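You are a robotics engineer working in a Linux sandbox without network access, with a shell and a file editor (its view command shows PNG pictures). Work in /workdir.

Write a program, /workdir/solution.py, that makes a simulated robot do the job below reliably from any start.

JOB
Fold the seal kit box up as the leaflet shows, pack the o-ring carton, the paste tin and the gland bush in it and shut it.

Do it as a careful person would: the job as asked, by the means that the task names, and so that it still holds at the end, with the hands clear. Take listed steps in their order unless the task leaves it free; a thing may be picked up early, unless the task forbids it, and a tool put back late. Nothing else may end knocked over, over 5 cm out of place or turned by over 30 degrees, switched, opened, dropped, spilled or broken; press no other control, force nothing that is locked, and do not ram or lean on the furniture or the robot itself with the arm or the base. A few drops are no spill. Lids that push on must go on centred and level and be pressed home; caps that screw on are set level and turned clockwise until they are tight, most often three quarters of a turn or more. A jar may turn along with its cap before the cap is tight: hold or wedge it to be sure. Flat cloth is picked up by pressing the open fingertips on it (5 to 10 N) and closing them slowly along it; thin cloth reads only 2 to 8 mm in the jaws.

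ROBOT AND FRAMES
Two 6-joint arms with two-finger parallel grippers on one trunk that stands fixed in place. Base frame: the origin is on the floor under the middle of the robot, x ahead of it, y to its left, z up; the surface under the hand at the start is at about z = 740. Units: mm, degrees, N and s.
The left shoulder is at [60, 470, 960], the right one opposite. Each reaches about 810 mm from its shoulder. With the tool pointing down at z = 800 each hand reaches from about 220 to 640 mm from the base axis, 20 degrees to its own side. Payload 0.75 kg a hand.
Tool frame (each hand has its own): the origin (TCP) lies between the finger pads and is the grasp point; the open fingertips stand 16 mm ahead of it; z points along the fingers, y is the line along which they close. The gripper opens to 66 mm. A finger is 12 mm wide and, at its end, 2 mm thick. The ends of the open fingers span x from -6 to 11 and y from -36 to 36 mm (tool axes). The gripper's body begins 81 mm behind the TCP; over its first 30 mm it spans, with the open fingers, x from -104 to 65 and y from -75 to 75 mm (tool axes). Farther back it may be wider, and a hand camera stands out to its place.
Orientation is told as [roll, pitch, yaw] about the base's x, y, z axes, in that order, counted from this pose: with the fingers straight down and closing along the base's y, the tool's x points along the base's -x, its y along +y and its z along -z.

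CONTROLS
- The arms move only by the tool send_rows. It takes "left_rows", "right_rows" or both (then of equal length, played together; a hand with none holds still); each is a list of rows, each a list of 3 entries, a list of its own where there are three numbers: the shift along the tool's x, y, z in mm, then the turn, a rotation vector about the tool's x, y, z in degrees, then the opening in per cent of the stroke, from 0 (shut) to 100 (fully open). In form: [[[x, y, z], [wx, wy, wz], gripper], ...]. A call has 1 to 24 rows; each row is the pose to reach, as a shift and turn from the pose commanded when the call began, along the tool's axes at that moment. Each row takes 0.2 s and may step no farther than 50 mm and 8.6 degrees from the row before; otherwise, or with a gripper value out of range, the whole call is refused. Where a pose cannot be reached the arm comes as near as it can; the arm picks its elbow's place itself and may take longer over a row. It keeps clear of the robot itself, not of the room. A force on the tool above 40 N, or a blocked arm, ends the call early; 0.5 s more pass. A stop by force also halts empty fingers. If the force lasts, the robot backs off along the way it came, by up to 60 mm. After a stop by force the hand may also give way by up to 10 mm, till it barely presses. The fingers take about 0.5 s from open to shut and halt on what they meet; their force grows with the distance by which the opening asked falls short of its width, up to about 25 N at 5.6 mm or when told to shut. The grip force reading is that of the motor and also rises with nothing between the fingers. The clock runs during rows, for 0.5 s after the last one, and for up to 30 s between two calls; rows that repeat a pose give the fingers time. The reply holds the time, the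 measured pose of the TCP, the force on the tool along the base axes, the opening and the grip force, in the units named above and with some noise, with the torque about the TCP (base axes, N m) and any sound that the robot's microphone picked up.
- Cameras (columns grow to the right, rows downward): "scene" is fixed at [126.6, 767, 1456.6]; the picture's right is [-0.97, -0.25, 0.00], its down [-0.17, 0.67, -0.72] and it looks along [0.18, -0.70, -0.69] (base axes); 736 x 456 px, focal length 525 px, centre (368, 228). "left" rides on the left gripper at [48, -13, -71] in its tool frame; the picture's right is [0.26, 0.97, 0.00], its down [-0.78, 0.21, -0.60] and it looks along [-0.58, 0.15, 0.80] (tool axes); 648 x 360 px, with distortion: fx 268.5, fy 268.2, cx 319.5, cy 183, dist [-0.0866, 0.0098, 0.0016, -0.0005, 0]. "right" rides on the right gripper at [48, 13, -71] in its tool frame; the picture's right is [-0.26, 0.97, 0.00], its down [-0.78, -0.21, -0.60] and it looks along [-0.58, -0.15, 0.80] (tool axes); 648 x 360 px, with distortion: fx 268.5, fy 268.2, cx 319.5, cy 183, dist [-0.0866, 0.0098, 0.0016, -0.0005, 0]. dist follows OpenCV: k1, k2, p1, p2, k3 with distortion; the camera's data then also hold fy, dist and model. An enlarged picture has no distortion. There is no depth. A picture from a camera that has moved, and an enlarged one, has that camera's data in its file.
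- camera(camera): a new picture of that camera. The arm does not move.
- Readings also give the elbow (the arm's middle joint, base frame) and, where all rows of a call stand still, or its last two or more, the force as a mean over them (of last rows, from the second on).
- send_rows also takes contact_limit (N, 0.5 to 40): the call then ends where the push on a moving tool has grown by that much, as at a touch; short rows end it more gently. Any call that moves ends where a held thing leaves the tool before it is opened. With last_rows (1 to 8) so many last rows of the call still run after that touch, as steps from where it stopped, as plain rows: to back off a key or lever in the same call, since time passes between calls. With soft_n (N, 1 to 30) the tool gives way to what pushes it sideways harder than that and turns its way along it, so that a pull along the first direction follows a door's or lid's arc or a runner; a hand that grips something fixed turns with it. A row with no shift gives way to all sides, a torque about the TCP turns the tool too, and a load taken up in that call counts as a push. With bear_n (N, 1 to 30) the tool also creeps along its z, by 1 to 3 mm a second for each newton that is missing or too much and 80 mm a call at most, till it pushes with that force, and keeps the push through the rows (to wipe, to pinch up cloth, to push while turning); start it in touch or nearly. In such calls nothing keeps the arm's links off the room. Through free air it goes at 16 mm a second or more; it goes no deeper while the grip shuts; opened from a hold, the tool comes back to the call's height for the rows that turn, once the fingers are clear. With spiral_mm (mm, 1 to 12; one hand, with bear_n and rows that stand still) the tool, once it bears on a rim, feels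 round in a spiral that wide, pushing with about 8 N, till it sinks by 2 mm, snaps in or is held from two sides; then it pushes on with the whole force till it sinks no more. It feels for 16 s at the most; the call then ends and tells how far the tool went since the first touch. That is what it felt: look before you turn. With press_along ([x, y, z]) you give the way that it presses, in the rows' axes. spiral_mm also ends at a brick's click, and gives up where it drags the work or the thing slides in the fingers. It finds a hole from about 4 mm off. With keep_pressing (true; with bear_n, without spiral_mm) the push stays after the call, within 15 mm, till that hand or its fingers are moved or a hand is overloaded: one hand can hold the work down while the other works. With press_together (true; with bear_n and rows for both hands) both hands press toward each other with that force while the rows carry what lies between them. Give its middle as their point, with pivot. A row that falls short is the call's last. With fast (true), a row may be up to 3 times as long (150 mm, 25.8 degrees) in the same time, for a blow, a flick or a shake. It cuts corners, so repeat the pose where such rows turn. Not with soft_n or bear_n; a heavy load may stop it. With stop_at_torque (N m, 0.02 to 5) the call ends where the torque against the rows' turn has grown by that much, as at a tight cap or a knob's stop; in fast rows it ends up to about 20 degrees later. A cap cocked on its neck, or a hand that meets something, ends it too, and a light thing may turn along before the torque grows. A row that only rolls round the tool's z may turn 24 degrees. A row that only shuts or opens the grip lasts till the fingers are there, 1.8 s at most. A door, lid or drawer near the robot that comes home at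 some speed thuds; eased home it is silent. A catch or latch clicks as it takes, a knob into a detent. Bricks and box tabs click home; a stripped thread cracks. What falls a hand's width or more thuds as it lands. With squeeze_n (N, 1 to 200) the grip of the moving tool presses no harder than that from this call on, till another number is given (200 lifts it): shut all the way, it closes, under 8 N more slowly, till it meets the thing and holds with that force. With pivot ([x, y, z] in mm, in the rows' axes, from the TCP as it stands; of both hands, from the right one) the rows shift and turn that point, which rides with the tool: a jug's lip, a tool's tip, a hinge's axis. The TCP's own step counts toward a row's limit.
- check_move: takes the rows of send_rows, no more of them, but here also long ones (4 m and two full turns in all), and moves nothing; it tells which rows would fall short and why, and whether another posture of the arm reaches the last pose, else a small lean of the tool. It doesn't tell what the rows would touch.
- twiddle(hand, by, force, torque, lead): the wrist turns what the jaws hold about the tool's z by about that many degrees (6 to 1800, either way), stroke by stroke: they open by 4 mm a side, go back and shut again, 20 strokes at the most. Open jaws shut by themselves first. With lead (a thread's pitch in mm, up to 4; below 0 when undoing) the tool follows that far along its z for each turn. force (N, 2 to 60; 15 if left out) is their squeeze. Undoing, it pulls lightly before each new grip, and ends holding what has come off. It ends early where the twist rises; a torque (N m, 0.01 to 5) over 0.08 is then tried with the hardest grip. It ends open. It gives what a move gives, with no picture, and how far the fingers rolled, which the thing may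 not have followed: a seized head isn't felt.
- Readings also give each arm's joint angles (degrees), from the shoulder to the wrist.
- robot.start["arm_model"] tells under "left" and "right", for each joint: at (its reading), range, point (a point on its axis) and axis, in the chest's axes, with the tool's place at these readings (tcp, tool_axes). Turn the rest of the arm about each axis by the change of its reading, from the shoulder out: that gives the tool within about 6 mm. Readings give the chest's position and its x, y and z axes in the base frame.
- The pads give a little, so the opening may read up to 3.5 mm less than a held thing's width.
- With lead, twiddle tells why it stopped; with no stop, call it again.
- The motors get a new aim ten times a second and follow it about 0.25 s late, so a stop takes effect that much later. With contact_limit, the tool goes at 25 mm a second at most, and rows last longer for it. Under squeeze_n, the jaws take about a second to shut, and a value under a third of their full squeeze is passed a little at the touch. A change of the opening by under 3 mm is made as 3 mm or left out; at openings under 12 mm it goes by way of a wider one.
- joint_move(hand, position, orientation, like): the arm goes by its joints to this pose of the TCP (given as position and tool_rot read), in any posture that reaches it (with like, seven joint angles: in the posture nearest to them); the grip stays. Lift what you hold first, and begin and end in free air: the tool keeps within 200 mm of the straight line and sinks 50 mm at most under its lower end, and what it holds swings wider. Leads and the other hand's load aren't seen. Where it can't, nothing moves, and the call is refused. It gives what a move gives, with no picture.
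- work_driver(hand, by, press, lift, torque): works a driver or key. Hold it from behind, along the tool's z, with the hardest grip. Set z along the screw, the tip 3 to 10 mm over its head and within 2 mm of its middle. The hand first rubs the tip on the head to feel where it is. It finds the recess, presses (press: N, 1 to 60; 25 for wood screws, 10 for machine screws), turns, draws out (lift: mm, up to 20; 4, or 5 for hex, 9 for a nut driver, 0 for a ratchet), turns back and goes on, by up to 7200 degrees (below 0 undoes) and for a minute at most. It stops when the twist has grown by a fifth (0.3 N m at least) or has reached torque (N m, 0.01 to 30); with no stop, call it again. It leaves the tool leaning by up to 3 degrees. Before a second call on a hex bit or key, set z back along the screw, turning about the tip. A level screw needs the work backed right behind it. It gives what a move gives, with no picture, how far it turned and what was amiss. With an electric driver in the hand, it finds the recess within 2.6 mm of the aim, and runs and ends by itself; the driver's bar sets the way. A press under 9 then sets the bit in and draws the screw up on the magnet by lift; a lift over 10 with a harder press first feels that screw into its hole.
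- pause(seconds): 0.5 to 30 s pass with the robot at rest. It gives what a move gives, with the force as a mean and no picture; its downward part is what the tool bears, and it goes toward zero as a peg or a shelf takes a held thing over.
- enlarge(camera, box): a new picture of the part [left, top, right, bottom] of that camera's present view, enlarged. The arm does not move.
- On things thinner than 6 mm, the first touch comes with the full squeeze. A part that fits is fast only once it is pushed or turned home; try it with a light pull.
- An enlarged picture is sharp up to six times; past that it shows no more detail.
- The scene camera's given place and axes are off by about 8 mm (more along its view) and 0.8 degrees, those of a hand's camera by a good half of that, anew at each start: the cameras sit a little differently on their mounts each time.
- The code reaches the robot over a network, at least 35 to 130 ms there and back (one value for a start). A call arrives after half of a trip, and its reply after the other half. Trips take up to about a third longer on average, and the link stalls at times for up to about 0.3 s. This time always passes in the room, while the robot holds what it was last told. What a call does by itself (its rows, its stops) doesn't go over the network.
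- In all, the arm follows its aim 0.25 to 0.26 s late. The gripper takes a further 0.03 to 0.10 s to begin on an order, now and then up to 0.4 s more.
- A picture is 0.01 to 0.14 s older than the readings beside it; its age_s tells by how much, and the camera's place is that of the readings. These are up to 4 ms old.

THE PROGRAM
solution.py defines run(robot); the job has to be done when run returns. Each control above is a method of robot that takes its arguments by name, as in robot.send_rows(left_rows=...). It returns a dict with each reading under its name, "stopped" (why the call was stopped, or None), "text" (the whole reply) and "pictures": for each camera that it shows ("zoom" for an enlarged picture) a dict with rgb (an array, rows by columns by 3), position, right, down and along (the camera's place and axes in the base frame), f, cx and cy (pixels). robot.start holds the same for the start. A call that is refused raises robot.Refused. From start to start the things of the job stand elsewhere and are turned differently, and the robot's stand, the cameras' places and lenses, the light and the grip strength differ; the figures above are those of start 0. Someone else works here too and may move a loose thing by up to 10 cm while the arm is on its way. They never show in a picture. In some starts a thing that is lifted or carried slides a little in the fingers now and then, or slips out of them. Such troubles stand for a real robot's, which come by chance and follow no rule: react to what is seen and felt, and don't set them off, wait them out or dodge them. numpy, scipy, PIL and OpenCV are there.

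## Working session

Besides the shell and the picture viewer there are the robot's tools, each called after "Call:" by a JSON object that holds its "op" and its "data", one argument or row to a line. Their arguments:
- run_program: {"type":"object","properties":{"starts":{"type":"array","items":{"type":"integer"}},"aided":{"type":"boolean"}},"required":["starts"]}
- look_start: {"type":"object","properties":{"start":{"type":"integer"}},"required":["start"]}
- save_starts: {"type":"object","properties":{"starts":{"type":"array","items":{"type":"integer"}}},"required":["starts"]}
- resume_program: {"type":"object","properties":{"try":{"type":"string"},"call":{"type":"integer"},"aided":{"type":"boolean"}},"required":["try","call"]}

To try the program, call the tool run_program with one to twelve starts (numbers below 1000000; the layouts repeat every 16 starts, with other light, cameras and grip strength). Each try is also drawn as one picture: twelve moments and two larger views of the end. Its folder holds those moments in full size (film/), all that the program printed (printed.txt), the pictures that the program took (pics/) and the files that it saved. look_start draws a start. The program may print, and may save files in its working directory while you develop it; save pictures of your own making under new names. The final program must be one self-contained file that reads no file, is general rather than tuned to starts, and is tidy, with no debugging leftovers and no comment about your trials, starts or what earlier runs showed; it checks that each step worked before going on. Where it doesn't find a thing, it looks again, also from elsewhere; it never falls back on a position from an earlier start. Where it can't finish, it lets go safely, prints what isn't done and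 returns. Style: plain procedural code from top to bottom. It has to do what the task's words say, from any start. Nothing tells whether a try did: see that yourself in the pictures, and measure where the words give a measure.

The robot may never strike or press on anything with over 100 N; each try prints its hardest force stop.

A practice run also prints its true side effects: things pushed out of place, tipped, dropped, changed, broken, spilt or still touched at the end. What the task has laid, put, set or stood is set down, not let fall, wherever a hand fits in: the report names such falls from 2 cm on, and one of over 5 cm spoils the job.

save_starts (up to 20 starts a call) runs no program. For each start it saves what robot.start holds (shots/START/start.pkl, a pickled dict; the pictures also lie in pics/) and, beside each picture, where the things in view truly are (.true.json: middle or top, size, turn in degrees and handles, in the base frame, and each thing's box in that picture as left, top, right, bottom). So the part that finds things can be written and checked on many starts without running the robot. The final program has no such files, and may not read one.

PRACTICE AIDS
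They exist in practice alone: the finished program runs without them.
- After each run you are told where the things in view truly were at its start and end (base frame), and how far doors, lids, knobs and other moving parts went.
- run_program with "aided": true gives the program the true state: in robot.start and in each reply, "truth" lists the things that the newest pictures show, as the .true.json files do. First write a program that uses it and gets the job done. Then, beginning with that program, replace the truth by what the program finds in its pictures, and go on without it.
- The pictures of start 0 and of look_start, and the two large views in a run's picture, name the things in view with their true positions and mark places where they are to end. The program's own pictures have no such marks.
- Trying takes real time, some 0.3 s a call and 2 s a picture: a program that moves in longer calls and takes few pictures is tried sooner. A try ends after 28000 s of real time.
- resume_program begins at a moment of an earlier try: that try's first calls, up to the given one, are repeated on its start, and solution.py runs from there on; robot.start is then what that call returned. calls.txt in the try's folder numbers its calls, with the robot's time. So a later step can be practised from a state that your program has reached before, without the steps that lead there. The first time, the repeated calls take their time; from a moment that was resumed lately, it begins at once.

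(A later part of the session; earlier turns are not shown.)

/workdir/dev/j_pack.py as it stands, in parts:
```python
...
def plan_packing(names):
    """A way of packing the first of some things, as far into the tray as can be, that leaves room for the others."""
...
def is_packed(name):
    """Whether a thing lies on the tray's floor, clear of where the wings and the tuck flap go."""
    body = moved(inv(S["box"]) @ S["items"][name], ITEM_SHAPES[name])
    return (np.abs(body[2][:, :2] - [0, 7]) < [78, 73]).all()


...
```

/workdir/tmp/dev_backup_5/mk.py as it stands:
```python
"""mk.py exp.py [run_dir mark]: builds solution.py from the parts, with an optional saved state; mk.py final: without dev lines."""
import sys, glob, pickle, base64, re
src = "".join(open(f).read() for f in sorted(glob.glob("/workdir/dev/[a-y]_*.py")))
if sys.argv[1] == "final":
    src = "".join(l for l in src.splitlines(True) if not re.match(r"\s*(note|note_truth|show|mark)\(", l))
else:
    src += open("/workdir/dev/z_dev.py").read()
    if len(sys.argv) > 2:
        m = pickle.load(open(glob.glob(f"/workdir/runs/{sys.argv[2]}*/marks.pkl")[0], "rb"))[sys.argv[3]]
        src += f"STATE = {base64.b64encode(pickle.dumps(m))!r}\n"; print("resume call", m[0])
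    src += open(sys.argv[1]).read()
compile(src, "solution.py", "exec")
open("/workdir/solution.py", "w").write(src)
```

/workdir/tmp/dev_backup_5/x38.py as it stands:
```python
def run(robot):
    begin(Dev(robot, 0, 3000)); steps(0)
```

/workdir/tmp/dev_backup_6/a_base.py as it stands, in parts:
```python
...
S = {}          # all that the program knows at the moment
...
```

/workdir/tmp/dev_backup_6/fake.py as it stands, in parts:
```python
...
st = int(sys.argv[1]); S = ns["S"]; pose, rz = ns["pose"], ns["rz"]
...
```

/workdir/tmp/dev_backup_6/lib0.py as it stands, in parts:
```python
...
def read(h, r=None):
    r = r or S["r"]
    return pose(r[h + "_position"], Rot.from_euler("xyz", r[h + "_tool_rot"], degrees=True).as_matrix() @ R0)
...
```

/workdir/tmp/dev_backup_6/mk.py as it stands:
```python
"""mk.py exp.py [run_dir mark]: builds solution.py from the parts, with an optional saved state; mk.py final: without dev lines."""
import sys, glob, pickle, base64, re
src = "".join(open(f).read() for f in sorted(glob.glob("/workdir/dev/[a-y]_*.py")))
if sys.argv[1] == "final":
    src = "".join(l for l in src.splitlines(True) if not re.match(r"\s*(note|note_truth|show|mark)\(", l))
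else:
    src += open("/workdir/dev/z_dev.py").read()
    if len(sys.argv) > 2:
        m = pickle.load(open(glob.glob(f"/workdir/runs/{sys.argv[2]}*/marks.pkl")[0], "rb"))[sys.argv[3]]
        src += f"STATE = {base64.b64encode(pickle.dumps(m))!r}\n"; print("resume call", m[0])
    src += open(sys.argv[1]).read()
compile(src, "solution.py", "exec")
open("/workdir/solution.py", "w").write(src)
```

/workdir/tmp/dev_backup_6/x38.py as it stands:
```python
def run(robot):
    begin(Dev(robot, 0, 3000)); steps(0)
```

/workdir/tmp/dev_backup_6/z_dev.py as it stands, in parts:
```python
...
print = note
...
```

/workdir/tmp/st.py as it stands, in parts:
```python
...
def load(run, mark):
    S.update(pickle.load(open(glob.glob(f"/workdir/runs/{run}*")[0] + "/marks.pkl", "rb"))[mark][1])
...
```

```bash
cd /workdir && nproc && (for g in "0 1 2 3" "4 5 6 7" "8 9 10 11" "12 13 14 15"; do timeout 500 python3 tmp/sim.py $g > "tmp/sim_${g// /_}.txt" 2>&1 & done; wait; cat tmp/sim_0_1_2_3.txt tmp/sim_4_5_6_7.txt tmp/sim_8_9_10_11.txt tmp/sim_12_13_14_15.txt | cut -c1-260)
```

```text
2
0 ok 40s [edge_s:n>[395, 200],3] [fold_e:fbe>[370, 210],5] [roll_f>[360, 40],20] [roll_a>[360, 20],20] [rock>[390, 70],3]
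1 ok 47s [edge_s:n>[395, 220],3] [fold_e:fbe>[370, 210],5] [roll_f>[360, 100],26] [roll_a>[330, 120],20] [rock>[390, 110],3] [pack:oc>[350, 75],20]
2 ok 48s [edge_s:n>[395, 200],3] [fold_e:fbe>[370, 210],5] [roll_f>[360, 100],26] [roll_a>[330, 120],20] [rock>[390, 70],3]
3 ok 38s [edge_s:n>[395, 200],3] [fold_e:fbe>[370, 210],5] [roll_f>[360, 40],20] [roll_a>[360, 20],20] [rock>[390, 70],3]
4 ok 53s [edge_s:n>[380, 200],3] [edge_s:n>[380, 240],9] [fold_e:fbe>[370, 210],5] [roll_f>[360, 40],20] [roll_a>[345, 20],14] [rock>[375, 70],3] [edge_s:fw>[375, 70],9] [edge_s:nw>[390, 70],3]
5 ok 53s [edge_s:n>[395, 200],3] [fold_e:fbe>[370, 210],5] [roll_f>[360, 40],26] [roll_a>[330, 120],20] [rock>[390, 70],3] [pack:oc>[350, 55],8]
6 ok 92s [edge_s:n>[380, 200],3] [edge_s:n>[395, 200],-3] [fold_e:fbe>[370, 210],5] [fold_e:nfe>[355, 210],-1] [roll_f>[360, 40],2] [roll_a>[315, 140],14] [rock>[375, 70],3] [edge_s:nw>[389, 70],3]
7 ok 36s [edge_s:n>[395, 240],3] [fold_e:fbe>[370, 230],5] [raise_>[370, 230],-1] [roll_f>[330, 140],20] [rock>[390, 110],-9] [aside o-ring carton [260, -210]] [pack:oc>[335, 55],8]
8 ok 48s [edge_s:n>[380, 200],9] [roll_f>[360, 40],20] [roll_a>[360, 20],20] [rock>[375, 70],3] [edge_s:fw>[360, 70],3] [edge_s:fw>[344, 70],3] [edge_s:nw>[359, 70],-3] [edge_s:nw>[374, 70],-3]
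9 ok 118s [edge_s:f>[385, 210],11] [fold_e:fbe>[370, 210],5] [roll_f>[375, 100],26] [roll_a>[360, 140],26] [rock>[405, 90],3] [aside paste tin [320, -160]] [pack:oc>[350, 55],8]
10 ok 35s [edge_s:n>[395, 200],3] [fold_e:fbe>[370, 210],5] [roll_f>[375, 80],26] [roll_a>[360, 40],2] [rock>[390, 70],3]
11 ok 21s [edge_s:n>[395, 200],3] [fold_e:fbe>[370, 210],5] [roll_f>[375, 80],26] [roll_a>[330, 120],20] [rock>[390, 70],3]
12 ok 41s [edge_s:n>[395, 200],3] [fold_e:fbe>[370, 210],5] [roll_f>[360, 40],20] [roll_a>[360, 20],20] [rock>[390, 70],3]
13 ok 40s [edge_s:n>[395, 200],3] [fold_e:fbe>[370, 210],5] [roll_f>[360, 40],20] [roll_a>[360, 20],20] [rock>[390, 70],3]
14 ok 43s [edge_s:n>[380, 220],3] [edge_s:n>[395, 219],-3] [fold_e:fbe>[370, 210],5] [roll_f>[330, 120],20] [rock>[375, 90],3] [edge_s:nw>[390, 90],3] [pack:oc>[350, 75],8]
15 ok 31s [edge_s:n>[395, 200],3] [fold_e:fbe>[370, 210],5] [roll_f>[375, 80],26] [roll_a>[345, 120],26] [rock>[390, 70],3]
```

```bash
cd /workdir && python3 dev/mk.py dev/x38.py && timeout 400 python3 dev/fake.py 12 2>&1 | tail -3; cat > tmp/q6.py <<'E'
exec(open("/workdir/tmp/st.py").read())
load("071_start127", "end"); S["picks"]={}
print(is_packed("o-ring carton"), bool(plan_packing(["o-ring carton"])))
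E
timeout 120 python3 tmp/q6.py
```

```text
MARK shut_box call 584 t 0.0
DONE
calls 585
True True
```

Call:
{"op": "run_program", "data": {
  "starts": [112,113,115,117,122,124,136,143,139,132,130,135],
  "aided": true
}}

```text
start 112: the program ran to its end; ended at 1637 s after 692 calls; force stops 1, the hardest at 40 N; side effects: none; picture: runs/075_start112/film.png
truly, at the start (base frame, mm): seal kit box middle [321.0, 128.0, 741.0], turned 21.0 degrees; o-ring carton middle [228.0, -128.0, 750.0], turned -150.0 degrees; seal kit box inside top [320.0, 130.0, 743.0], turned 21.0 degrees; paste tin middle [409.0, -207.0, 749.0], turned -119.0 degrees; gland bush middle [439.0, -111.0, 750.0], turned 134.0 degrees; jack ram middle [382.0, -307.0, 820.0], turned -90.0 degrees; seal kit box inner wall middle [380.0, -25.0, 741.0], turned to -0.0 degrees (shut 90.0, open 0.0); seal kit box wall top middle [370.0, 1.0, 741.0], turned to -0.0 degrees (shut 90.0, open 0.0); wiper ring middle [294.0, -309.0, 769.0], turned -90.0 degrees; seal kit box left front ear middle [255.0, -12.0, 741.0], turned to -0.0 degrees (shut 90.0, open 0.0); oil tank middle [462.0, -317.0, 808.0], turned -90.0 degrees; seal kit box front wall middle [360.0, 28.0, 741.0], turned to -0.0 degrees (shut 90.0, open 0.0); seal kit box left side middle [216.0, 88.0, 741.0], turned to 0.0 degrees (shut 90.0, open 0.0); seal kit box left back ear middle [178.0, 188.0, 741.0], turned to 0.0 degrees (shut 90.0, open 0.0); seal kit box back wall middle [282.0, 228.0, 741.0], turned to -0.0 degrees (shut 90.0, open 0.0); jack parts board middle [374.0, -359.0, 755.0], turned -90.0 degrees
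truly, at the end (base frame, mm): seal kit box middle [414.0, 80.0, 741.0], turned 7.0 degrees; seal kit box inside top [414.0, 81.0, 743.0], turned 7.0 degrees; jack ram middle [382.0, -307.0, 820.0], turned -90.0 degrees; oil tank middle [462.0, -317.0, 808.0], turned -90.0 degrees; ram cylinder middle [466.0, -407.0, 805.0], turned -90.0 degrees; top nut middle [374.0, -399.0, 771.0], turned -90.0 degrees; tank o-ring middle [282.0, -404.0, 769.0], turned -90.0 degrees; wiper ring middle [294.0, -309.0, 769.0], turned -90.0 degrees; jack parts board middle [374.0, -359.0, 755.0], turned -90.0 degrees; seal kit box left back ear middle [347.0, 151.0, 767.0], turned to 89.6 degrees (shut 90.0, open 0.0); seal kit box back wall middle [405.0, 161.0, 767.0], turned to 89.6 degrees (shut 90.0, open 0.0); jack base middle [389.0, -590.0, 788.0], turned -90.0 degrees; seal kit box lid middle [413.0, 85.0, 789.0], turned to 92.9 degrees (shut 90.0, open 0.0); seal kit box left lid wing middle [331.0, 73.0, 769.0], turned to 88.0 degrees (shut 90.0, open 0.0); seal kit box left side middle [328.0, 70.0, 767.0], turned to 89.7 degrees (shut 90.0, open 0.0); seal kit box right lid wing middle [496.0, 92.0, 769.0], turned to 88.0 degrees (shut 90.0, open 0.0)
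truly, parts that move: seal kit box inner wall turns from 90 (shut) to 0 (open) degrees: -0 at the start, -0 to 110.1 on the way, 89.2 at the end; seal kit box wall top turns from 90 (shut) to 0 (open) degrees: -0 at the start, -0.6 to 97.4 on the way, 90 at the end; seal kit box left front ear turns from 90 (shut) to 0 (open) degrees: -0 at the start, -32.7 to 148.8 on the way, 89.6 at the end; seal kit box front wall turns from 90 (shut) to 0 (open) degrees: -0 at the start, -2.5 to 90.6 on the way, 89.4 at the end; seal kit box left side turns from 90 (shut) to 0 (open) degrees: 0 at the start, 0 to 149.6 on the way, 89.7 at the end; seal kit box left back ear turns from 90 (shut) to 0 (open) degrees: 0 at the start, -33.2 to 147.3 on the way, 89.6 at the end; seal kit box back wall turns from 90 (shut) to 0 (open) degrees: -0 at the start, -0.9 to 91.1 on the way, 89.6 at the end; seal kit box right side turns from 90 (shut) to 0 (open) degrees: 0 at the start, 0 to 150.4 on the way, 89.8 at the end
DONE

start 113: the program ran to its end; ended at 1536 s after 630 calls; force stops 0; side effects: none; picture: runs/075_start113/film.png
truly, at the start (base frame, mm): seal kit box middle [305.0, 217.0, 741.0], turned 31.0 degrees; o-ring carton middle [258.0, -134.0, 750.0], turned -31.0 degrees; seal kit box inside top [304.0, 218.0, 743.0], turned 31.0 degrees; paste tin middle [469.0, -13.0, 749.0], turned -44.0 degrees; gland bush middle [492.0, -104.0, 750.0], turned -167.0 degrees; jack ram middle [382.0, -257.0, 820.0], turned -90.0 degrees; seal kit box inner wall middle [389.0, 75.0, 741.0], turned to -0.0 degrees (shut 90.0, open 0.0); oil tank middle [462.0, -267.0, 808.0], turned -90.0 degrees; seal kit box left front ear middle [263.0, 68.0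, 741.0], turned to -0.0 degrees (shut 90.0, open 0.0); wiper ring middle [294.0, -259.0, 769.0], turned -90.0 degrees; seal kit box wall top middle [374.0, 100.0, 741.0], turned to -0.0 degrees (shut 90.0, open 0.0); seal kit box front wall middle [359.0, 125.0, 741.0], turned to -0.0 degrees (shut 90.0, open 0.0); seal kit box right side middle [402.0, 274.0, 741.0], turned to -0.0 degrees (shut 90.0, open 0.0); seal kit box right back ear middle [347.0, 366.0, 741.0], turned to 0.0 degrees (shut 90.0, open 0.0); seal kit box back wall middle [250.0, 309.0, 741.0], turned to -0.0 degrees (shut 90.0, open 0.0); jack parts board middle [374.0, -309.0, 755.0], turned -90.0 degrees
truly, at the end (base frame, mm): jack ram middle [382.0, -257.0, 820.0], turned -90.0 degrees; ram cylinder middle [466.0, -357.0, 805.0], turned -90.0 degrees; top nut middle [374.0, -349.0, 771.0], turned -90.0 degrees; oil tank middle [462.0, -267.0, 808.0], turned -90.0 degrees; tank o-ring middle [282.0, -354.0, 769.0], turned -90.0 degrees; wiper ring middle [294.0, -259.0, 769.0], turned -90.0 degrees; jack parts board middle [374.0, -309.0, 755.0], turned -90.0 degrees; seal kit box back wall middle [327.0, 179.0, 767.0], turned to 87.6 degrees (shut 90.0, open 0.0); jack base middle [389.0, -540.0, 788.0], turned -90.0 degrees; seal kit box left back ear middle [270.0, 167.0, 767.0], turned to 89.5 degrees (shut 90.0, open 0.0); seal kit box lid middle [338.0, 105.0, 791.0], turned to 93.8 degrees (shut 90.0, open 0.0); seal kit box leaflet middle [659.0, 292.0, 873.0], turned -93.0 degrees; seal kit box right lid wing middle [420.0, 113.0, 771.0], turned to 88.1 degrees (shut 90.0, open 0.0); seal kit box right side middle [424.0, 109.0, 767.0], turned to 90.0 degrees (shut 90.0, open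 0.0); seal kit box left lid wing middle [256.0, 91.0, 771.0], turned to 88.0 degrees (shut 90.0, open 0.0); seal kit box left side middle [253.0, 86.0, 767.0], turned to 89.7 degrees (shut 90.0, open 0.0)
truly, parts that move: seal kit box inner wall turns from 90 (shut) to 0 (open) degrees: -0 at the start, -0 to 110.1 on the way, 89.6 at the end; seal kit box left front ear turns from 90 (shut) to 0 (open) degrees: -0 at the start, -31.5 to 147.8 on the way, 89.6 at the end; seal kit box wall top turns from 90 (shut) to 0 (open) degrees: -0 at the start, -0.8 to 97.3 on the way, 89.6 at the end; seal kit box front wall turns from 90 (shut) to 0 (open) degrees: -0 at the start, -3.1 to 90.5 on the way, 89.4 at the end; seal kit box right side turns from 90 (shut) to 0 (open) degrees: -0 at the start, -0 to 151.4 on the way, 90 at the end; seal kit box right back ear turns from 90 (shut) to 0 (open) degrees: 0 at the start, -40.3 to 148 on the way, 89.5 at the end; seal kit box back wall turns from 90 (shut) to 0 (open) degrees: -0 at the start, -0.8 to 90.7 on the way, 87.6 at the end; seal kit box right front ear turns from 90 (shut) to 0 (open) degrees: -0 at the start, -39.9 to 148.2 on the way, 89.6 at the end
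DONE

start 115: the program ran to its end; ended at 1496 s after 628 calls; force stops 0; side effects: none; picture: runs/075_start115/film.png
truly, at the start (base frame, mm): seal kit box middle [387.0, 79.0, 741.0], turned -1.0 degrees; o-ring carton middle [402.0, -280.0, 750.0], turned 81.0 degrees; seal kit box inside top [387.0, 81.0, 743.0], turned -1.0 degrees; paste tin middle [345.0, -177.0, 749.0], turned 2.0 degrees; gland bush middle [680.0, -222.0, 750.0], turned 92.0 degrees; jack ram middle [482.0, -407.0, 820.0], turned -90.0 degrees; oil tank middle [562.0, -417.0, 808.0], turned -90.0 degrees; wiper ring middle [394.0, -409.0, 769.0], turned -90.0 degrees; jack parts board middle [474.0, -459.0, 755.0], turned -90.0 degrees; top nut middle [474.0, -499.0, 771.0], turned -90.0 degrees; ram cylinder middle [566.0, -507.0, 805.0], turned -90.0 degrees; tank o-ring middle [382.0, -504.0, 769.0], turned -90.0 degrees; seal kit box left side middle [275.0, 81.0, 741.0], turned to 0.0 degrees (shut 90.0, open 0.0); seal kit box left front ear middle [273.0, -26.0, 741.0], turned to -0.0 degrees (shut 90.0, open 0.0); seal kit box front wall middle [385.0, -28.0, 741.0], turned to -0.0 degrees (shut 90.0, open 0.0); seal kit box wall top middle [385.0, -57.0, 741.0], turned to -0.0 degrees (shut 90.0, open 0.0)
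truly, at the end (base frame, mm): seal kit box inside top [347.0, 66.0, 743.0], turned 9.0 degrees; jack ram middle [482.0, -407.0, 820.0], turned -90.0 degrees; wiper ring middle [394.0, -409.0, 769.0], turned -90.0 degrees; tank o-ring middle [382.0, -504.0, 769.0], turned -90.0 degrees; oil tank middle [562.0, -417.0, 808.0], turned -90.0 degrees; top nut middle [474.0, -499.0, 771.0], turned -90.0 degrees; jack parts board middle [474.0, -459.0, 755.0], turned -90.0 degrees; seal kit box back wall middle [335.0, 146.0, 767.0], turned to 88.0 degrees (shut 90.0, open 0.0); ram cylinder middle [566.0, -507.0, 805.0], turned -90.0 degrees; seal kit box left back ear middle [278.0, 133.0, 767.0], turned to 89.5 degrees (shut 90.0, open 0.0); seal kit box lid middle [346.0, 71.0, 789.0], turned to 94.5 degrees (shut 90.0, open 0.0); seal kit box right lid wing middle [429.0, 82.0, 769.0], turned to 88.0 degrees (shut 90.0, open 0.0); seal kit box right side middle [433.0, 78.0, 767.0], turned to 89.7 degrees (shut 90.0, open 0.0); seal kit box left lid wing middle [265.0, 56.0, 769.0], turned to 88.0 degrees (shut 90.0, open 0.0); seal kit box left side middle [262.0, 52.0, 767.0], turned to 89.9 degrees (shut 90.0, open 0.0)
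truly, parts that move: seal kit box left side turns from 90 (shut) to 0 (open) degrees: 0 at the start, 0 to 150.3 on the way, 89.9 at the end; seal kit box left front ear turns from 90 (shut) to 0 (open) degrees: -0 at the start, -36.7 to 147.5 on the way, 89.6 at the end; seal kit box front wall turns from 90 (shut) to 0 (open) degrees: -0 at the start, -2.1 to 90.6 on the way, 89.4 at the end; seal kit box wall top turns from 90 (shut) to 0 (open) degrees: -0 at the start, -0.5 to 97.7 on the way, 86.4 at the end; seal kit box left back ear turns from 90 (shut) to 0 (open) degrees: 0 at the start, -37.2 to 149 on the way, 89.5 at the end; seal kit box back wall turns from 90 (shut) to 0 (open) degrees: -0 at the start, -1.4 to 91.2 on the way, 88 at the end; seal kit box lid turns from 90 (shut) to 0 (open) degrees: 0 at the start, -2.2 to 94.9 on the way, 94.5 at the end; seal kit box left lid wing turns from 90 (shut) to 0 (open) degrees: 0 at the start, 0 to 143 on the way, 88 at the end
DONE

start 117: the program ran to its end; ended at 2466 s after 993 calls; force stops 3, the hardest at 44 N; side effects: none; picture: runs/075_start117/film.png
truly, at the start (base frame, mm): seal kit box middle [399.0, 102.0, 741.0], turned 16.0 degrees; o-ring carton middle [274.0, -108.0, 750.0], turned 17.0 degrees; seal kit box inside top [398.0, 104.0, 743.0], turned 16.0 degrees; paste tin middle [496.0, -179.0, 749.0], turned -55.0 degrees; gland bush middle [637.0, -136.0, 750.0], turned -26.0 degrees; jack ram middle [432.0, -307.0, 820.0], turned -90.0 degrees; wiper ring middle [344.0, -309.0, 769.0], turned -90.0 degrees; oil tank middle [512.0, -317.0, 808.0], turned -90.0 degrees; seal kit box left side middle [291.0, 72.0, 741.0], turned to 0.0 degrees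 (shut 90.0, open 0.0); jack parts board middle [424.0, -359.0, 755.0], turned -90.0 degrees; seal kit box back wall middle [370.0, 206.0, 741.0], turned to -0.0 degrees (shut 90.0, open 0.0); seal kit box left back ear middle [262.0, 175.0, 741.0], turned to 0.0 degrees (shut 90.0, open 0.0); seal kit box inner wall middle [443.0, -56.0, 741.0], turned to -0.0 degrees (shut 90.0, open 0.0); top nut middle [424.0, -399.0, 771.0], turned -90.0 degrees; seal kit box front wall middle [428.0, -1.0, 741.0], turned to -0.0 degrees (shut 90.0, open 0.0); seal kit box left front ear middle [320.0, -31.0, 741.0], turned to -0.0 degrees (shut 90.0, open 0.0)
truly, at the end (base frame, mm): seal kit box middle [456.0, -122.0, 741.0], turned 14.0 degrees; o-ring carton middle [482.0, -65.0, 753.0], turned 9.0 degrees; seal kit box inside top [456.0, -121.0, 743.0], turned 14.0 degrees; paste tin middle [423.0, -75.0, 752.0], turned -48.0 degrees; gland bush middle [484.0, -165.0, 753.0], turned 71.0 degrees; jack ram middle [432.0, -307.0, 820.0], turned -90.0 degrees; tank o-ring middle [332.0, -404.0, 769.0], turned -90.0 degrees; wiper ring middle [344.0, -309.0, 769.0], turned -90.0 degrees; top nut middle [424.0, -399.0, 771.0], turned -90.0 degrees; oil tank middle [512.0, -317.0, 808.0], turned -90.0 degrees; ram cylinder middle [516.0, -407.0, 805.0], turned -90.0 degrees; jack parts board middle [424.0, -359.0, 755.0], turned -90.0 degrees; seal kit box wall top middle [475.0, -199.0, 793.0], turned to 87.6 degrees (shut 90.0, open 0.0); seal kit box lid flap middle [415.0, 48.0, 930.0], turned to 65.1 degrees (shut 90.0, open 0.0); seal kit box front wall middle [476.0, -202.0, 767.0], turned to 89.4 degrees (shut 90.0, open 0.0); seal kit box inner wall middle [474.0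, -195.0, 768.0], turned to 91.6 degrees (shut 90.0, open 0.0)
truly, parts that move: seal kit box left side turns from 90 (shut) to 0 (open) degrees: 0 at the start, 0 to 150.8 on the way, 89.7 at the end; seal kit box back wall turns from 90 (shut) to 0 (open) degrees: -0 at the start, -1.5 to 90.7 on the way, 43.2 at the end; seal kit box left back ear turns from 90 (shut) to 0 (open) degrees: 0 at the start, -38.9 to 147.2 on the way, 88 at the end; seal kit box inner wall turns from 90 (shut) to 0 (open) degrees: -0 at the start, -0 to 109.8 on the way, 91.6 at the end; seal kit box front wall turns from 90 (shut) to 0 (open) degrees: -0 at the start, -3.1 to 90.6 on the way, 89.4 at the end; seal kit box left front ear turns from 90 (shut) to 0 (open) degrees: -0 at the start, -38.4 to 148.2 on the way, 89.6 at the end; seal kit box wall top turns from 90 (shut) to 0 (open) degrees: -0 at the start, -0.6 to 97.3 on the way, 87.6 at the end; seal kit box right side turns from 90 (shut) to 0 (open) degrees: 0 at the start, 0 to 150.1 on the way, 89 at the end
NOT DONE shut_box the box was lost from sight

start 122: the program ran to its end; ended at 1662 s after 696 calls; force stops 0; side effects: none; picture: runs/075_start122/film.png
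truly, at the start (base frame, mm): seal kit box middle [325.0, 134.0, 741.0], turned 11.0 degrees; o-ring carton middle [391.0, -115.0, 750.0], turned -22.0 degrees; seal kit box inside top [324.0, 136.0, 743.0], turned 11.0 degrees; paste tin middle [417.0, -201.0, 749.0], turned -70.0 degrees; gland bush middle [538.0, -41.0, 750.0], turned 58.0 degrees; jack ram middle [432.0, -307.0, 820.0], turned -90.0 degrees; seal kit box inner wall middle [355.0, -28.0, 741.0], turned to -0.0 degrees (shut 90.0, open 0.0); seal kit box wall top middle [350.0, 0.0, 741.0], turned to -0.0 degrees (shut 90.0, open 0.0); wiper ring middle [344.0, -309.0, 769.0], turned -90.0 degrees; seal kit box front wall middle [345.0, 29.0, 741.0], turned to -0.0 degrees (shut 90.0, open 0.0); seal kit box left front ear middle [234.0, 8.0, 741.0], turned to -0.0 degrees (shut 90.0, open 0.0); seal kit box back wall middle [305.0, 239.0, 741.0], turned to -0.0 degrees (shut 90.0, open 0.0); seal kit box right side middle [435.0, 155.0, 741.0], turned to 0.0 degrees (shut 90.0, open 0.0); seal kit box left side middle [215.0, 113.0, 741.0], turned to -0.0 degrees (shut 90.0, open 0.0); oil tank middle [512.0, -317.0, 808.0], turned -90.0 degrees; seal kit box right front ear middle [455.0, 49.0, 741.0], turned to -0.0 degrees (shut 90.0, open 0.0)
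truly, at the end (base frame, mm): seal kit box inside top [347.0, 58.0, 743.0], turned 8.0 degrees; jack ram middle [432.0, -307.0, 820.0], turned -90.0 degrees; tank o-ring middle [332.0, -404.0, 769.0], turned -90.0 degrees; wiper ring middle [344.0, -309.0, 769.0], turned -90.0 degrees; top nut middle [424.0, -399.0, 771.0], turned -90.0 degrees; oil tank middle [512.0, -317.0, 808.0], turned -90.0 degrees; ram cylinder middle [516.0, -407.0, 805.0], turned -90.0 degrees; jack parts board middle [424.0, -359.0, 755.0], turned -90.0 degrees; seal kit box back wall middle [336.0, 138.0, 767.0], turned to 87.7 degrees (shut 90.0, open 0.0); seal kit box left back ear middle [279.0, 126.0, 767.0], turned to 89.5 degrees (shut 90.0, open 0.0); jack base middle [439.0, -590.0, 788.0], turned -90.0 degrees; seal kit box lid middle [346.0, 63.0, 789.0], turned to 94.8 degrees (shut 90.0, open 0.0); seal kit box right lid wing middle [428.0, 72.0, 769.0], turned to 88.0 degrees (shut 90.0, open 0.0); seal kit box leaflet middle [678.0, 232.0, 873.0], turned -86.0 degrees; seal kit box right side middle [433.0, 68.0, 767.0], turned to 89.8 degrees (shut 90.0, open 0.0); seal kit box left lid wing middle [264.0, 49.0, 769.0], turned to 88.0 degrees (shut 90.0, open 0.0)
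truly, parts that move: seal kit box inner wall turns from 90 (shut) to 0 (open) degrees: -0 at the start, -0 to 110.1 on the way, 88.2 at the end; seal kit box wall top turns from 90 (shut) to 0 (open) degrees: -0 at the start, -0.6 to 97.1 on the way, 91 at the end; seal kit box front wall turns from 90 (shut) to 0 (open) degrees: -0 at the start, -2.8 to 90.6 on the way, 89.4 at the end; seal kit box left front ear turns from 90 (shut) to 0 (open) degrees: -0 at the start, -33.5 to 148.4 on the way, 89.6 at the end; seal kit box back wall turns from 90 (shut) to 0 (open) degrees: -0 at the start, -0.9 to 90.7 on the way, 87.7 at the end; seal kit box right side turns from 90 (shut) to 0 (open) degrees: 0 at the start, 0 to 150.7 on the way, 89.8 at the end; seal kit box left side turns from 90 (shut) to 0 (open) degrees: -0 at the start, -0 to 149.8 on the way, 89.7 at the end; seal kit box right front ear turns from 90 (shut) to 0 (open) degrees: -0 at the start, -37.4 to 147.8 on the way, 89.6 at the end
DONE

start 124: the program ran to its end; ended at 1506 s after 635 calls; force stops 0; side effects: none; picture: runs/075_start124/film.png
truly, at the start (base frame, mm): seal kit box middle [312.0, 55.0, 741.0], turned -3.0 degrees; o-ring carton middle [492.0, -113.0, 750.0], turned -86.0 degrees; seal kit box inside top [312.0, 57.0, 743.0], turned -3.0 degrees; paste tin middle [342.0, -240.0, 749.0], turned -52.0 degrees; gland bush middle [261.0, -166.0, 750.0], turned -93.0 degrees; seal kit box back wall middle [318.0, 162.0, 741.0], turned to -0.0 degrees (shut 90.0, open 0.0); seal kit box right side middle [424.0, 49.0, 741.0], turned to 0.0 degrees (shut 90.0, open 0.0); jack ram middle [432.0, -407.0, 820.0], turned -90.0 degrees; seal kit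 box right back ear middle [430.0, 155.0, 741.0], turned to 0.0 degrees (shut 90.0, open 0.0); seal kit box left side middle [200.0, 62.0, 741.0], turned to -0.0 degrees (shut 90.0, open 0.0); seal kit box front wall middle [306.0, -52.0, 741.0], turned to -0.0 degrees (shut 90.0, open 0.0); seal kit box left back ear middle [206.0, 168.0, 741.0], turned to 0.0 degrees (shut 90.0, open 0.0); seal kit box right front ear middle [417.0, -58.0, 741.0], turned to -0.0 degrees (shut 90.0, open 0.0); seal kit box wall top middle [304.0, -81.0, 741.0], turned to -0.0 degrees (shut 90.0, open 0.0); seal kit box lid middle [324.0, 264.0, 741.0], turned to 0.0 degrees (shut 90.0, open 0.0); oil tank middle [512.0, -417.0, 808.0], turned -90.0 degrees
truly, at the end (base frame, mm): seal kit box middle [350.0, 57.0, 741.0], turned 9.0 degrees; seal kit box inside top [349.0, 59.0, 743.0], turned 9.0 degrees; jack ram middle [432.0, -407.0, 820.0], turned -90.0 degrees; wiper ring middle [344.0, -409.0, 769.0], turned -90.0 degrees; oil tank middle [512.0, -417.0, 808.0], turned -90.0 degrees; tank o-ring middle [332.0, -504.0, 769.0], turned -90.0 degrees; top nut middle [424.0, -499.0, 771.0], turned -90.0 degrees; jack parts board middle [424.0, -459.0, 755.0], turned -90.0 degrees; ram cylinder middle [516.0, -507.0, 805.0], turned -90.0 degrees; seal kit box back wall middle [337.0, 139.0, 767.0], turned to 87.7 degrees (shut 90.0, open 0.0); seal kit box left back ear middle [281.0, 126.0, 767.0], turned to 89.5 degrees (shut 90.0, open 0.0); seal kit box lid middle [348.0, 64.0, 789.0], turned to 94.8 degrees (shut 90.0, open 0.0); seal kit box right lid wing middle [431.0, 74.0, 769.0], turned to 88.0 degrees (shut 90.0, open 0.0); seal kit box right side middle [435.0,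 70.0, 767.0], turned to 89.7 degrees (shut 90.0, open 0.0)
truly, parts that move: seal kit box back wall turns from 90 (shut) to 0 (open) degrees: -0 at the start, -1.3 to 91 on the way, 87.7 at the end; seal kit box right side turns from 90 (shut) to 0 (open) degrees: 0 at the start, 0 to 150.6 on the way, 89.7 at the end; seal kit box right back ear turns from 90 (shut) to 0 (open) degrees: 0 at the start, -37.3 to 147.9 on the way, 89.5 at the end; seal kit box left side turns from 90 (shut) to 0 (open) degrees: -0 at the start, -0 to 150.7 on the way, 90.1 at the end; seal kit box front wall turns from 90 (shut) to 0 (open) degrees: -0 at the start, -3.2 to 90.6 on the way, 89.4 at the end; seal kit box left back ear turns from 90 (shut) to 0 (open) degrees: 0 at the start, -38.4 to 148.2 on the way, 89.5 at the end; seal kit box right front ear turns from 90 (shut) to 0 (open) degrees: -0 at the start, -36.9 to 148.4 on the way, 89.6 at the end; seal kit box wall top turns from 90 (shut) to 0 (open) degrees: -0 at the start, -0.6 to 97.7 on the way, 90.5 at the end
DONE

start 136: the program crashed; ended at 2976 s after 1220 calls; force stops 2, the hardest at 40 N; side effects: none; picture: runs/075_start136/film.png
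truly, at the start (base frame, mm): seal kit box middle [327.0, 69.0, 741.0], turned 11.0 degrees; o-ring carton middle [529.0, -208.0, 750.0], turned 18.0 degrees; seal kit box inside top [326.0, 71.0, 743.0], turned 11.0 degrees; paste tin middle [356.0, -185.0, 749.0], turned -154.0 degrees; gland bush middle [249.0, -192.0, 750.0], turned -139.0 degrees; jack ram middle [382.0, -307.0, 820.0], turned -90.0 degrees; oil tank middle [462.0, -317.0, 808.0], turned -90.0 degrees; ram cylinder middle [466.0, -407.0, 805.0], turned -90.0 degrees; top nut middle [374.0, -399.0, 771.0], turned -90.0 degrees; jack parts board middle [374.0, -359.0, 755.0], turned -90.0 degrees; wiper ring middle [294.0, -309.0, 769.0], turned -90.0 degrees; tank o-ring middle [282.0, -404.0, 769.0], turned -90.0 degrees; seal kit box front wall middle [347.0, -36.0, 741.0], turned to -0.0 degrees (shut 90.0, open 0.0); seal kit box right side middle [437.0, 90.0, 741.0], turned to 0.0 degrees (shut 90.0, open 0.0); seal kit box wall top middle [352.0, -64.0, 741.0], turned to -0.0 degrees (shut 90.0, open 0.0); seal kit box right front ear middle [457.0, -15.0, 741.0], turned to -0.0 degrees (shut 90.0, open 0.0)
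truly, at the end (base frame, mm): seal kit box middle [369.0, -125.0, 741.0], turned -8.0 degrees; o-ring carton middle [428.0, -113.0, 753.0], turned 88.0 degrees; seal kit box inside top [369.0, -123.0, 743.0], turned -8.0 degrees; paste tin middle [336.0, -73.0, 752.0], turned 161.0 degrees; gland bush middle [379.0, -85.0, 753.0], turned -165.0 degrees; seal kit box lid flap middle [395.0, 50.0, 932.0], turned to 54.6 degrees (shut 90.0, open 0.0); seal kit box left lid wing middle [306.0, 22.0, 857.0], turned to 85.4 degrees (shut 90.0, open 0.0); seal kit box lid middle [391.0, 26.0, 845.0], turned to 20.0 degrees (shut 90.0, open 0.0); seal kit box right lid wing middle [476.0, -2.0, 857.0], turned to 74.3 degrees (shut 90.0, open 0.0); seal kit box left back ear middle [323.0, -39.0, 767.0], turned to 88.8 degrees (shut 90.0, open 0.0); seal kit box back wall middle [384.0, -26.0, 759.0], turned to 43.6 degrees (shut 90.0, open 0.0); seal kit box left side middle [283.0, -112.0, 767.0], turned to 89.6 degrees (shut 90.0, open 0.0); seal kit box right back ear middle [438.0, -56.0, 768.0], turned to 89.0 degrees (shut 90.0, open 0.0); jack ram middle [382.0, -307.0, 820.0], turned -90.0 degrees; seal kit box wall top middle [358.0, -203.0, 793.0], turned to 85.6 degrees (shut 90.0, open 0.0); oil tank middle [462.0, -317.0, 808.0], turned -90.0 degrees
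truly, parts that move: seal kit box front wall turns from 90 (shut) to 0 (open) degrees: -0 at the start, -2.1 to 90.6 on the way, 89.5 at the end; seal kit box right side turns from 90 (shut) to 0 (open) degrees: 0 at the start, 0 to 149.9 on the way, 88.9 at the end; seal kit box wall top turns from 90 (shut) to 0 (open) degrees: -0 at the start, -3.6 to 98 on the way, 85.6 at the end; seal kit box right front ear turns from 90 (shut) to 0 (open) degrees: -0 at the start, -32.8 to 147.9 on the way, 89.6 at the end; seal kit box left side turns from 90 (shut) to 0 (open) degrees: 0 at the start, 0 to 149.8 on the way, 89.6 at the end; seal kit box back wall turns from 90 (shut) to 0 (open) degrees: -0 at the start, -1.3 to 90.8 on the way, 43.6 at the end; seal kit box inner wall turns from 90 (shut) to 0 (open) degrees: -0 at the start, -0 to 109.3 on the way, 93.6 at the end; seal kit box right back ear turns from 90 (shut) to 0 (open) degrees: 0 at the start, -33.2 to 148.8 on the way, 89 at the end
Timeout (0:50:00)!
Thread 0x00007fb0724b0780 (most recent call first):
  File "solution.py", line 2193 in g
  File "solution.py", line 222 in follow
  File "solution.py", line 248 in play
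  File "solution.py", line 429 in go
  File "solution.py", line 619 in view_from
  File "solution.py", line 1091 in view_box
  File "solution.py", line 1116 in look
  File "solution.py", line 2254 in look
  File "solution.py", line 1888 in look_at_lid
  File "solution.py", line 1867 in shut_lid
  File "solution.py", line 2128 in shut_box
  File "solution.py", line 2158 in do_step
  File "solution.py", line 2268 in steps
  File "solution.py", line 2275 in run
  File "<frozen runpy>", line 88 in _run_code
  File "<frozen runpy>", line 203 in _run_module_as_main

start 143: the program ran to its end; ended at 1556 s after 660 calls; force stops 0; side effects: none; picture: runs/075_start143/film.png
truly, at the start (base frame, mm): seal kit box middle [354.0, 189.0, 741.0], turned -17.0 degrees; o-ring carton middle [281.0, -55.0, 750.0], turned 119.0 degrees; seal kit box inside top [354.0, 191.0, 743.0], turned -17.0 degrees; paste tin middle [442.0, -172.0, 749.0], turned 145.0 degrees; gland bush middle [302.0, -160.0, 750.0], turned 80.0 degrees; seal kit box right side middle [461.0, 156.0, 741.0], turned to 0.0 degrees (shut 90.0, open 0.0); seal kit box back wall middle [385.0, 292.0, 741.0], turned to -0.0 degrees (shut 90.0, open 0.0); seal kit box right back ear middle [492.0, 259.0, 741.0], turned to 0.0 degrees (shut 90.0, open 0.0); seal kit box front wall middle [322.0, 87.0, 741.0], turned to -0.0 degrees (shut 90.0, open 0.0); seal kit box right front ear middle [429.0, 54.0, 741.0], turned to -0.0 degrees (shut 90.0, open 0.0); seal kit box leaflet middle [650.0, 174.0, 873.0], turned -89.0 degrees; seal kit box left side middle [246.0, 222.0, 741.0], turned to 0.0 degrees (shut 90.0, open 0.0); seal kit box wall top middle [314.0, 59.0, 741.0], turned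 to -0.0 degrees (shut 90.0, open 0.0); jack ram middle [382.0, -307.0, 820.0], turned -90.0 degrees; seal kit box left back ear middle [278.0, 324.0, 741.0], turned to 0.0 degrees (shut 90.0, open 0.0); seal kit box lid middle [415.0, 389.0, 741.0], turned to 0.0 degrees (shut 90.0, open 0.0)
truly, at the end (base frame, mm): seal kit box inside top [402.0, 85.0, 743.0], turned 5.0 degrees; jack ram middle [382.0, -307.0, 820.0], turned -90.0 degrees; oil tank middle [462.0, -317.0, 808.0], turned -90.0 degrees; ram cylinder middle [466.0, -407.0, 805.0], turned -90.0 degrees; top nut middle [374.0, -399.0, 771.0], turned -90.0 degrees; tank o-ring middle [282.0, -404.0, 769.0], turned -90.0 degrees; wiper ring middle [294.0, -309.0, 769.0], turned -90.0 degrees; jack parts board middle [374.0, -359.0, 755.0], turned -90.0 degrees; seal kit box back wall middle [396.0, 166.0, 767.0], turned to 87.5 degrees (shut 90.0, open 0.0); seal kit box left back ear middle [338.0, 157.0, 767.0], turned to 89.4 degrees (shut 90.0, open 0.0); jack base middle [389.0, -590.0, 788.0], turned -90.0 degrees; seal kit box lid middle [402.0, 91.0, 792.0], turned to 93.1 degrees (shut 90.0, open 0.0); seal kit box left lid wing middle [320.0, 81.0, 772.0], turned to 89.9 degrees (shut 90.0, open 0.0); seal kit box left side middle [316.0, 77.0, 767.0], turned to 89.7 degrees (shut 90.0, open 0.0); seal kit box right lid wing middle [484.0, 95.0, 772.0], turned to 88.0 degrees (shut 90.0, open 0.0); seal kit box right side middle [489.0, 91.0, 767.0], turned to 89.9 degrees (shut 90.0, open 0.0)
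truly, parts that move: seal kit box right side turns from 90 (shut) to 0 (open) degrees: 0 at the start, 0 to 150.8 on the way, 89.9 at the end; seal kit box back wall turns from 90 (shut) to 0 (open) degrees: -0 at the start, -1.3 to 90.5 on the way, 87.5 at the end; seal kit box right back ear turns from 90 (shut) to 0 (open) degrees: 0 at the start, -37.9 to 148.7 on the way, 89.5 at the end; seal kit box front wall turns from 90 (shut) to 0 (open) degrees: -0 at the start, -2.2 to 90.6 on the way, 89.4 at the end; seal kit box right front ear turns from 90 (shut) to 0 (open) degrees: -0 at the start, -37.5 to 148.1 on the way, 89.6 at the end; seal kit box left side turns from 90 (shut) to 0 (open) degrees: 0 at the start, 0 to 149.9 on the way, 89.7 at the end; seal kit box wall top turns from 90 (shut) to 0 (open) degrees: -0 at the start, -0.7 to 97.1 on the way, 89.4 at the end; seal kit box left back ear turns from 90 (shut) to 0 (open) degrees: 0 at the start, -33.7 to 148.5 on the way, 89.4 at the end
DONE

start 139: the program ran to its end; ended at 1211 s after 500 calls; force stops 0; side effects: kit box lid is still touched; kit box left dust is still touched; picture: runs/075_start139/film.png
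truly, at the start (base frame, mm): seal kit box middle [429.0, 153.0, 741.0], turned 0.0 degrees; o-ring carton middle [336.0, -106.0, 750.0], turned -105.0 degrees; seal kit box inside top [429.0, 155.0, 743.0], turned 0.0 degrees; paste tin middle [562.0, -99.0, 749.0], turned 111.0 degrees; gland bush middle [432.0, -113.0, 750.0], turned 32.0 degrees; seal kit box inner wall middle [428.0, -12.0, 741.0], turned to -0.0 degrees (shut 90.0, open 0.0); seal kit box wall top middle [428.0, 17.0, 741.0], turned to -0.0 degrees (shut 90.0, open 0.0); seal kit box left front ear middle [316.0, 46.0, 741.0], turned to -0.0 degrees (shut 90.0, open 0.0); jack ram middle [432.0, -307.0, 820.0], turned -90.0 degrees; seal kit box front wall middle [428.0, 46.0, 741.0], turned to -0.0 degrees (shut 90.0, open 0.0); seal kit box left side middle [317.0, 154.0, 741.0], turned to 0.0 degrees (shut 90.0, open 0.0); wiper ring middle [344.0, -309.0, 769.0], turned -90.0 degrees; seal kit box left back ear middle [317.0, 260.0, 741.0], turned to 0.0 degrees (shut 90.0, open 0.0); seal kit box back wall middle [429.0, 260.0, 741.0], turned to -0.0 degrees (shut 90.0, open 0.0); oil tank middle [512.0, -317.0, 808.0], turned -90.0 degrees; seal kit box right front ear middle [540.0, 45.0, 741.0], turned to -0.0 degrees (shut 90.0, open 0.0)
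truly, at the end (base frame, mm): seal kit box middle [539.0, 361.0, 1149.0], turned 76.0 degrees; o-ring carton middle [336.0, -106.0, 750.0], turned -105.0 degrees; paste tin middle [562.0, -99.0, 749.0], turned 111.0 degrees; gland bush middle [432.0, -113.0, 750.0], turned 32.0 degrees; seal kit box left lid wing middle [348.0, 396.0, 1041.0], turned to 11.6 degrees (shut 90.0, open 0.0); seal kit box lid middle [363.0, 445.0, 1128.0], turned to -1.7 degrees (shut 90.0, open 0.0); seal kit box left back ear middle [463.0, 379.0, 1084.0], turned to 87.5 degrees (shut 90.0, open 0.0); seal kit box lid flap middle [268.0, 465.0, 1130.0], turned to 0.4 degrees (shut 90.0, open 0.0); seal kit box back wall middle [463.0, 425.0, 1126.0], turned to 43.1 degrees (shut 90.0, open 0.0); seal kit box left side middle [509.0, 308.0, 1082.0], turned to 89.9 degrees (shut 90.0, open 0.0); seal kit box wall top middle [548.0, 277.0, 1191.0], turned to 91.4 degrees (shut 90.0, open 0.0); seal kit box front wall middle [570.0, 288.0, 1183.0], turned to 89.4 degrees (shut 90.0, open 0.0); jack ram middle [432.0, -307.0, 820.0], turned -90.0 degrees; tank o-ring middle [332.0, -404.0, 769.0], turned -90.0 degrees; wiper ring middle [344.0, -309.0, 769.0], turned -90.0 degrees; top nut middle [424.0, -399.0, 771.0], turned -90.0 degrees
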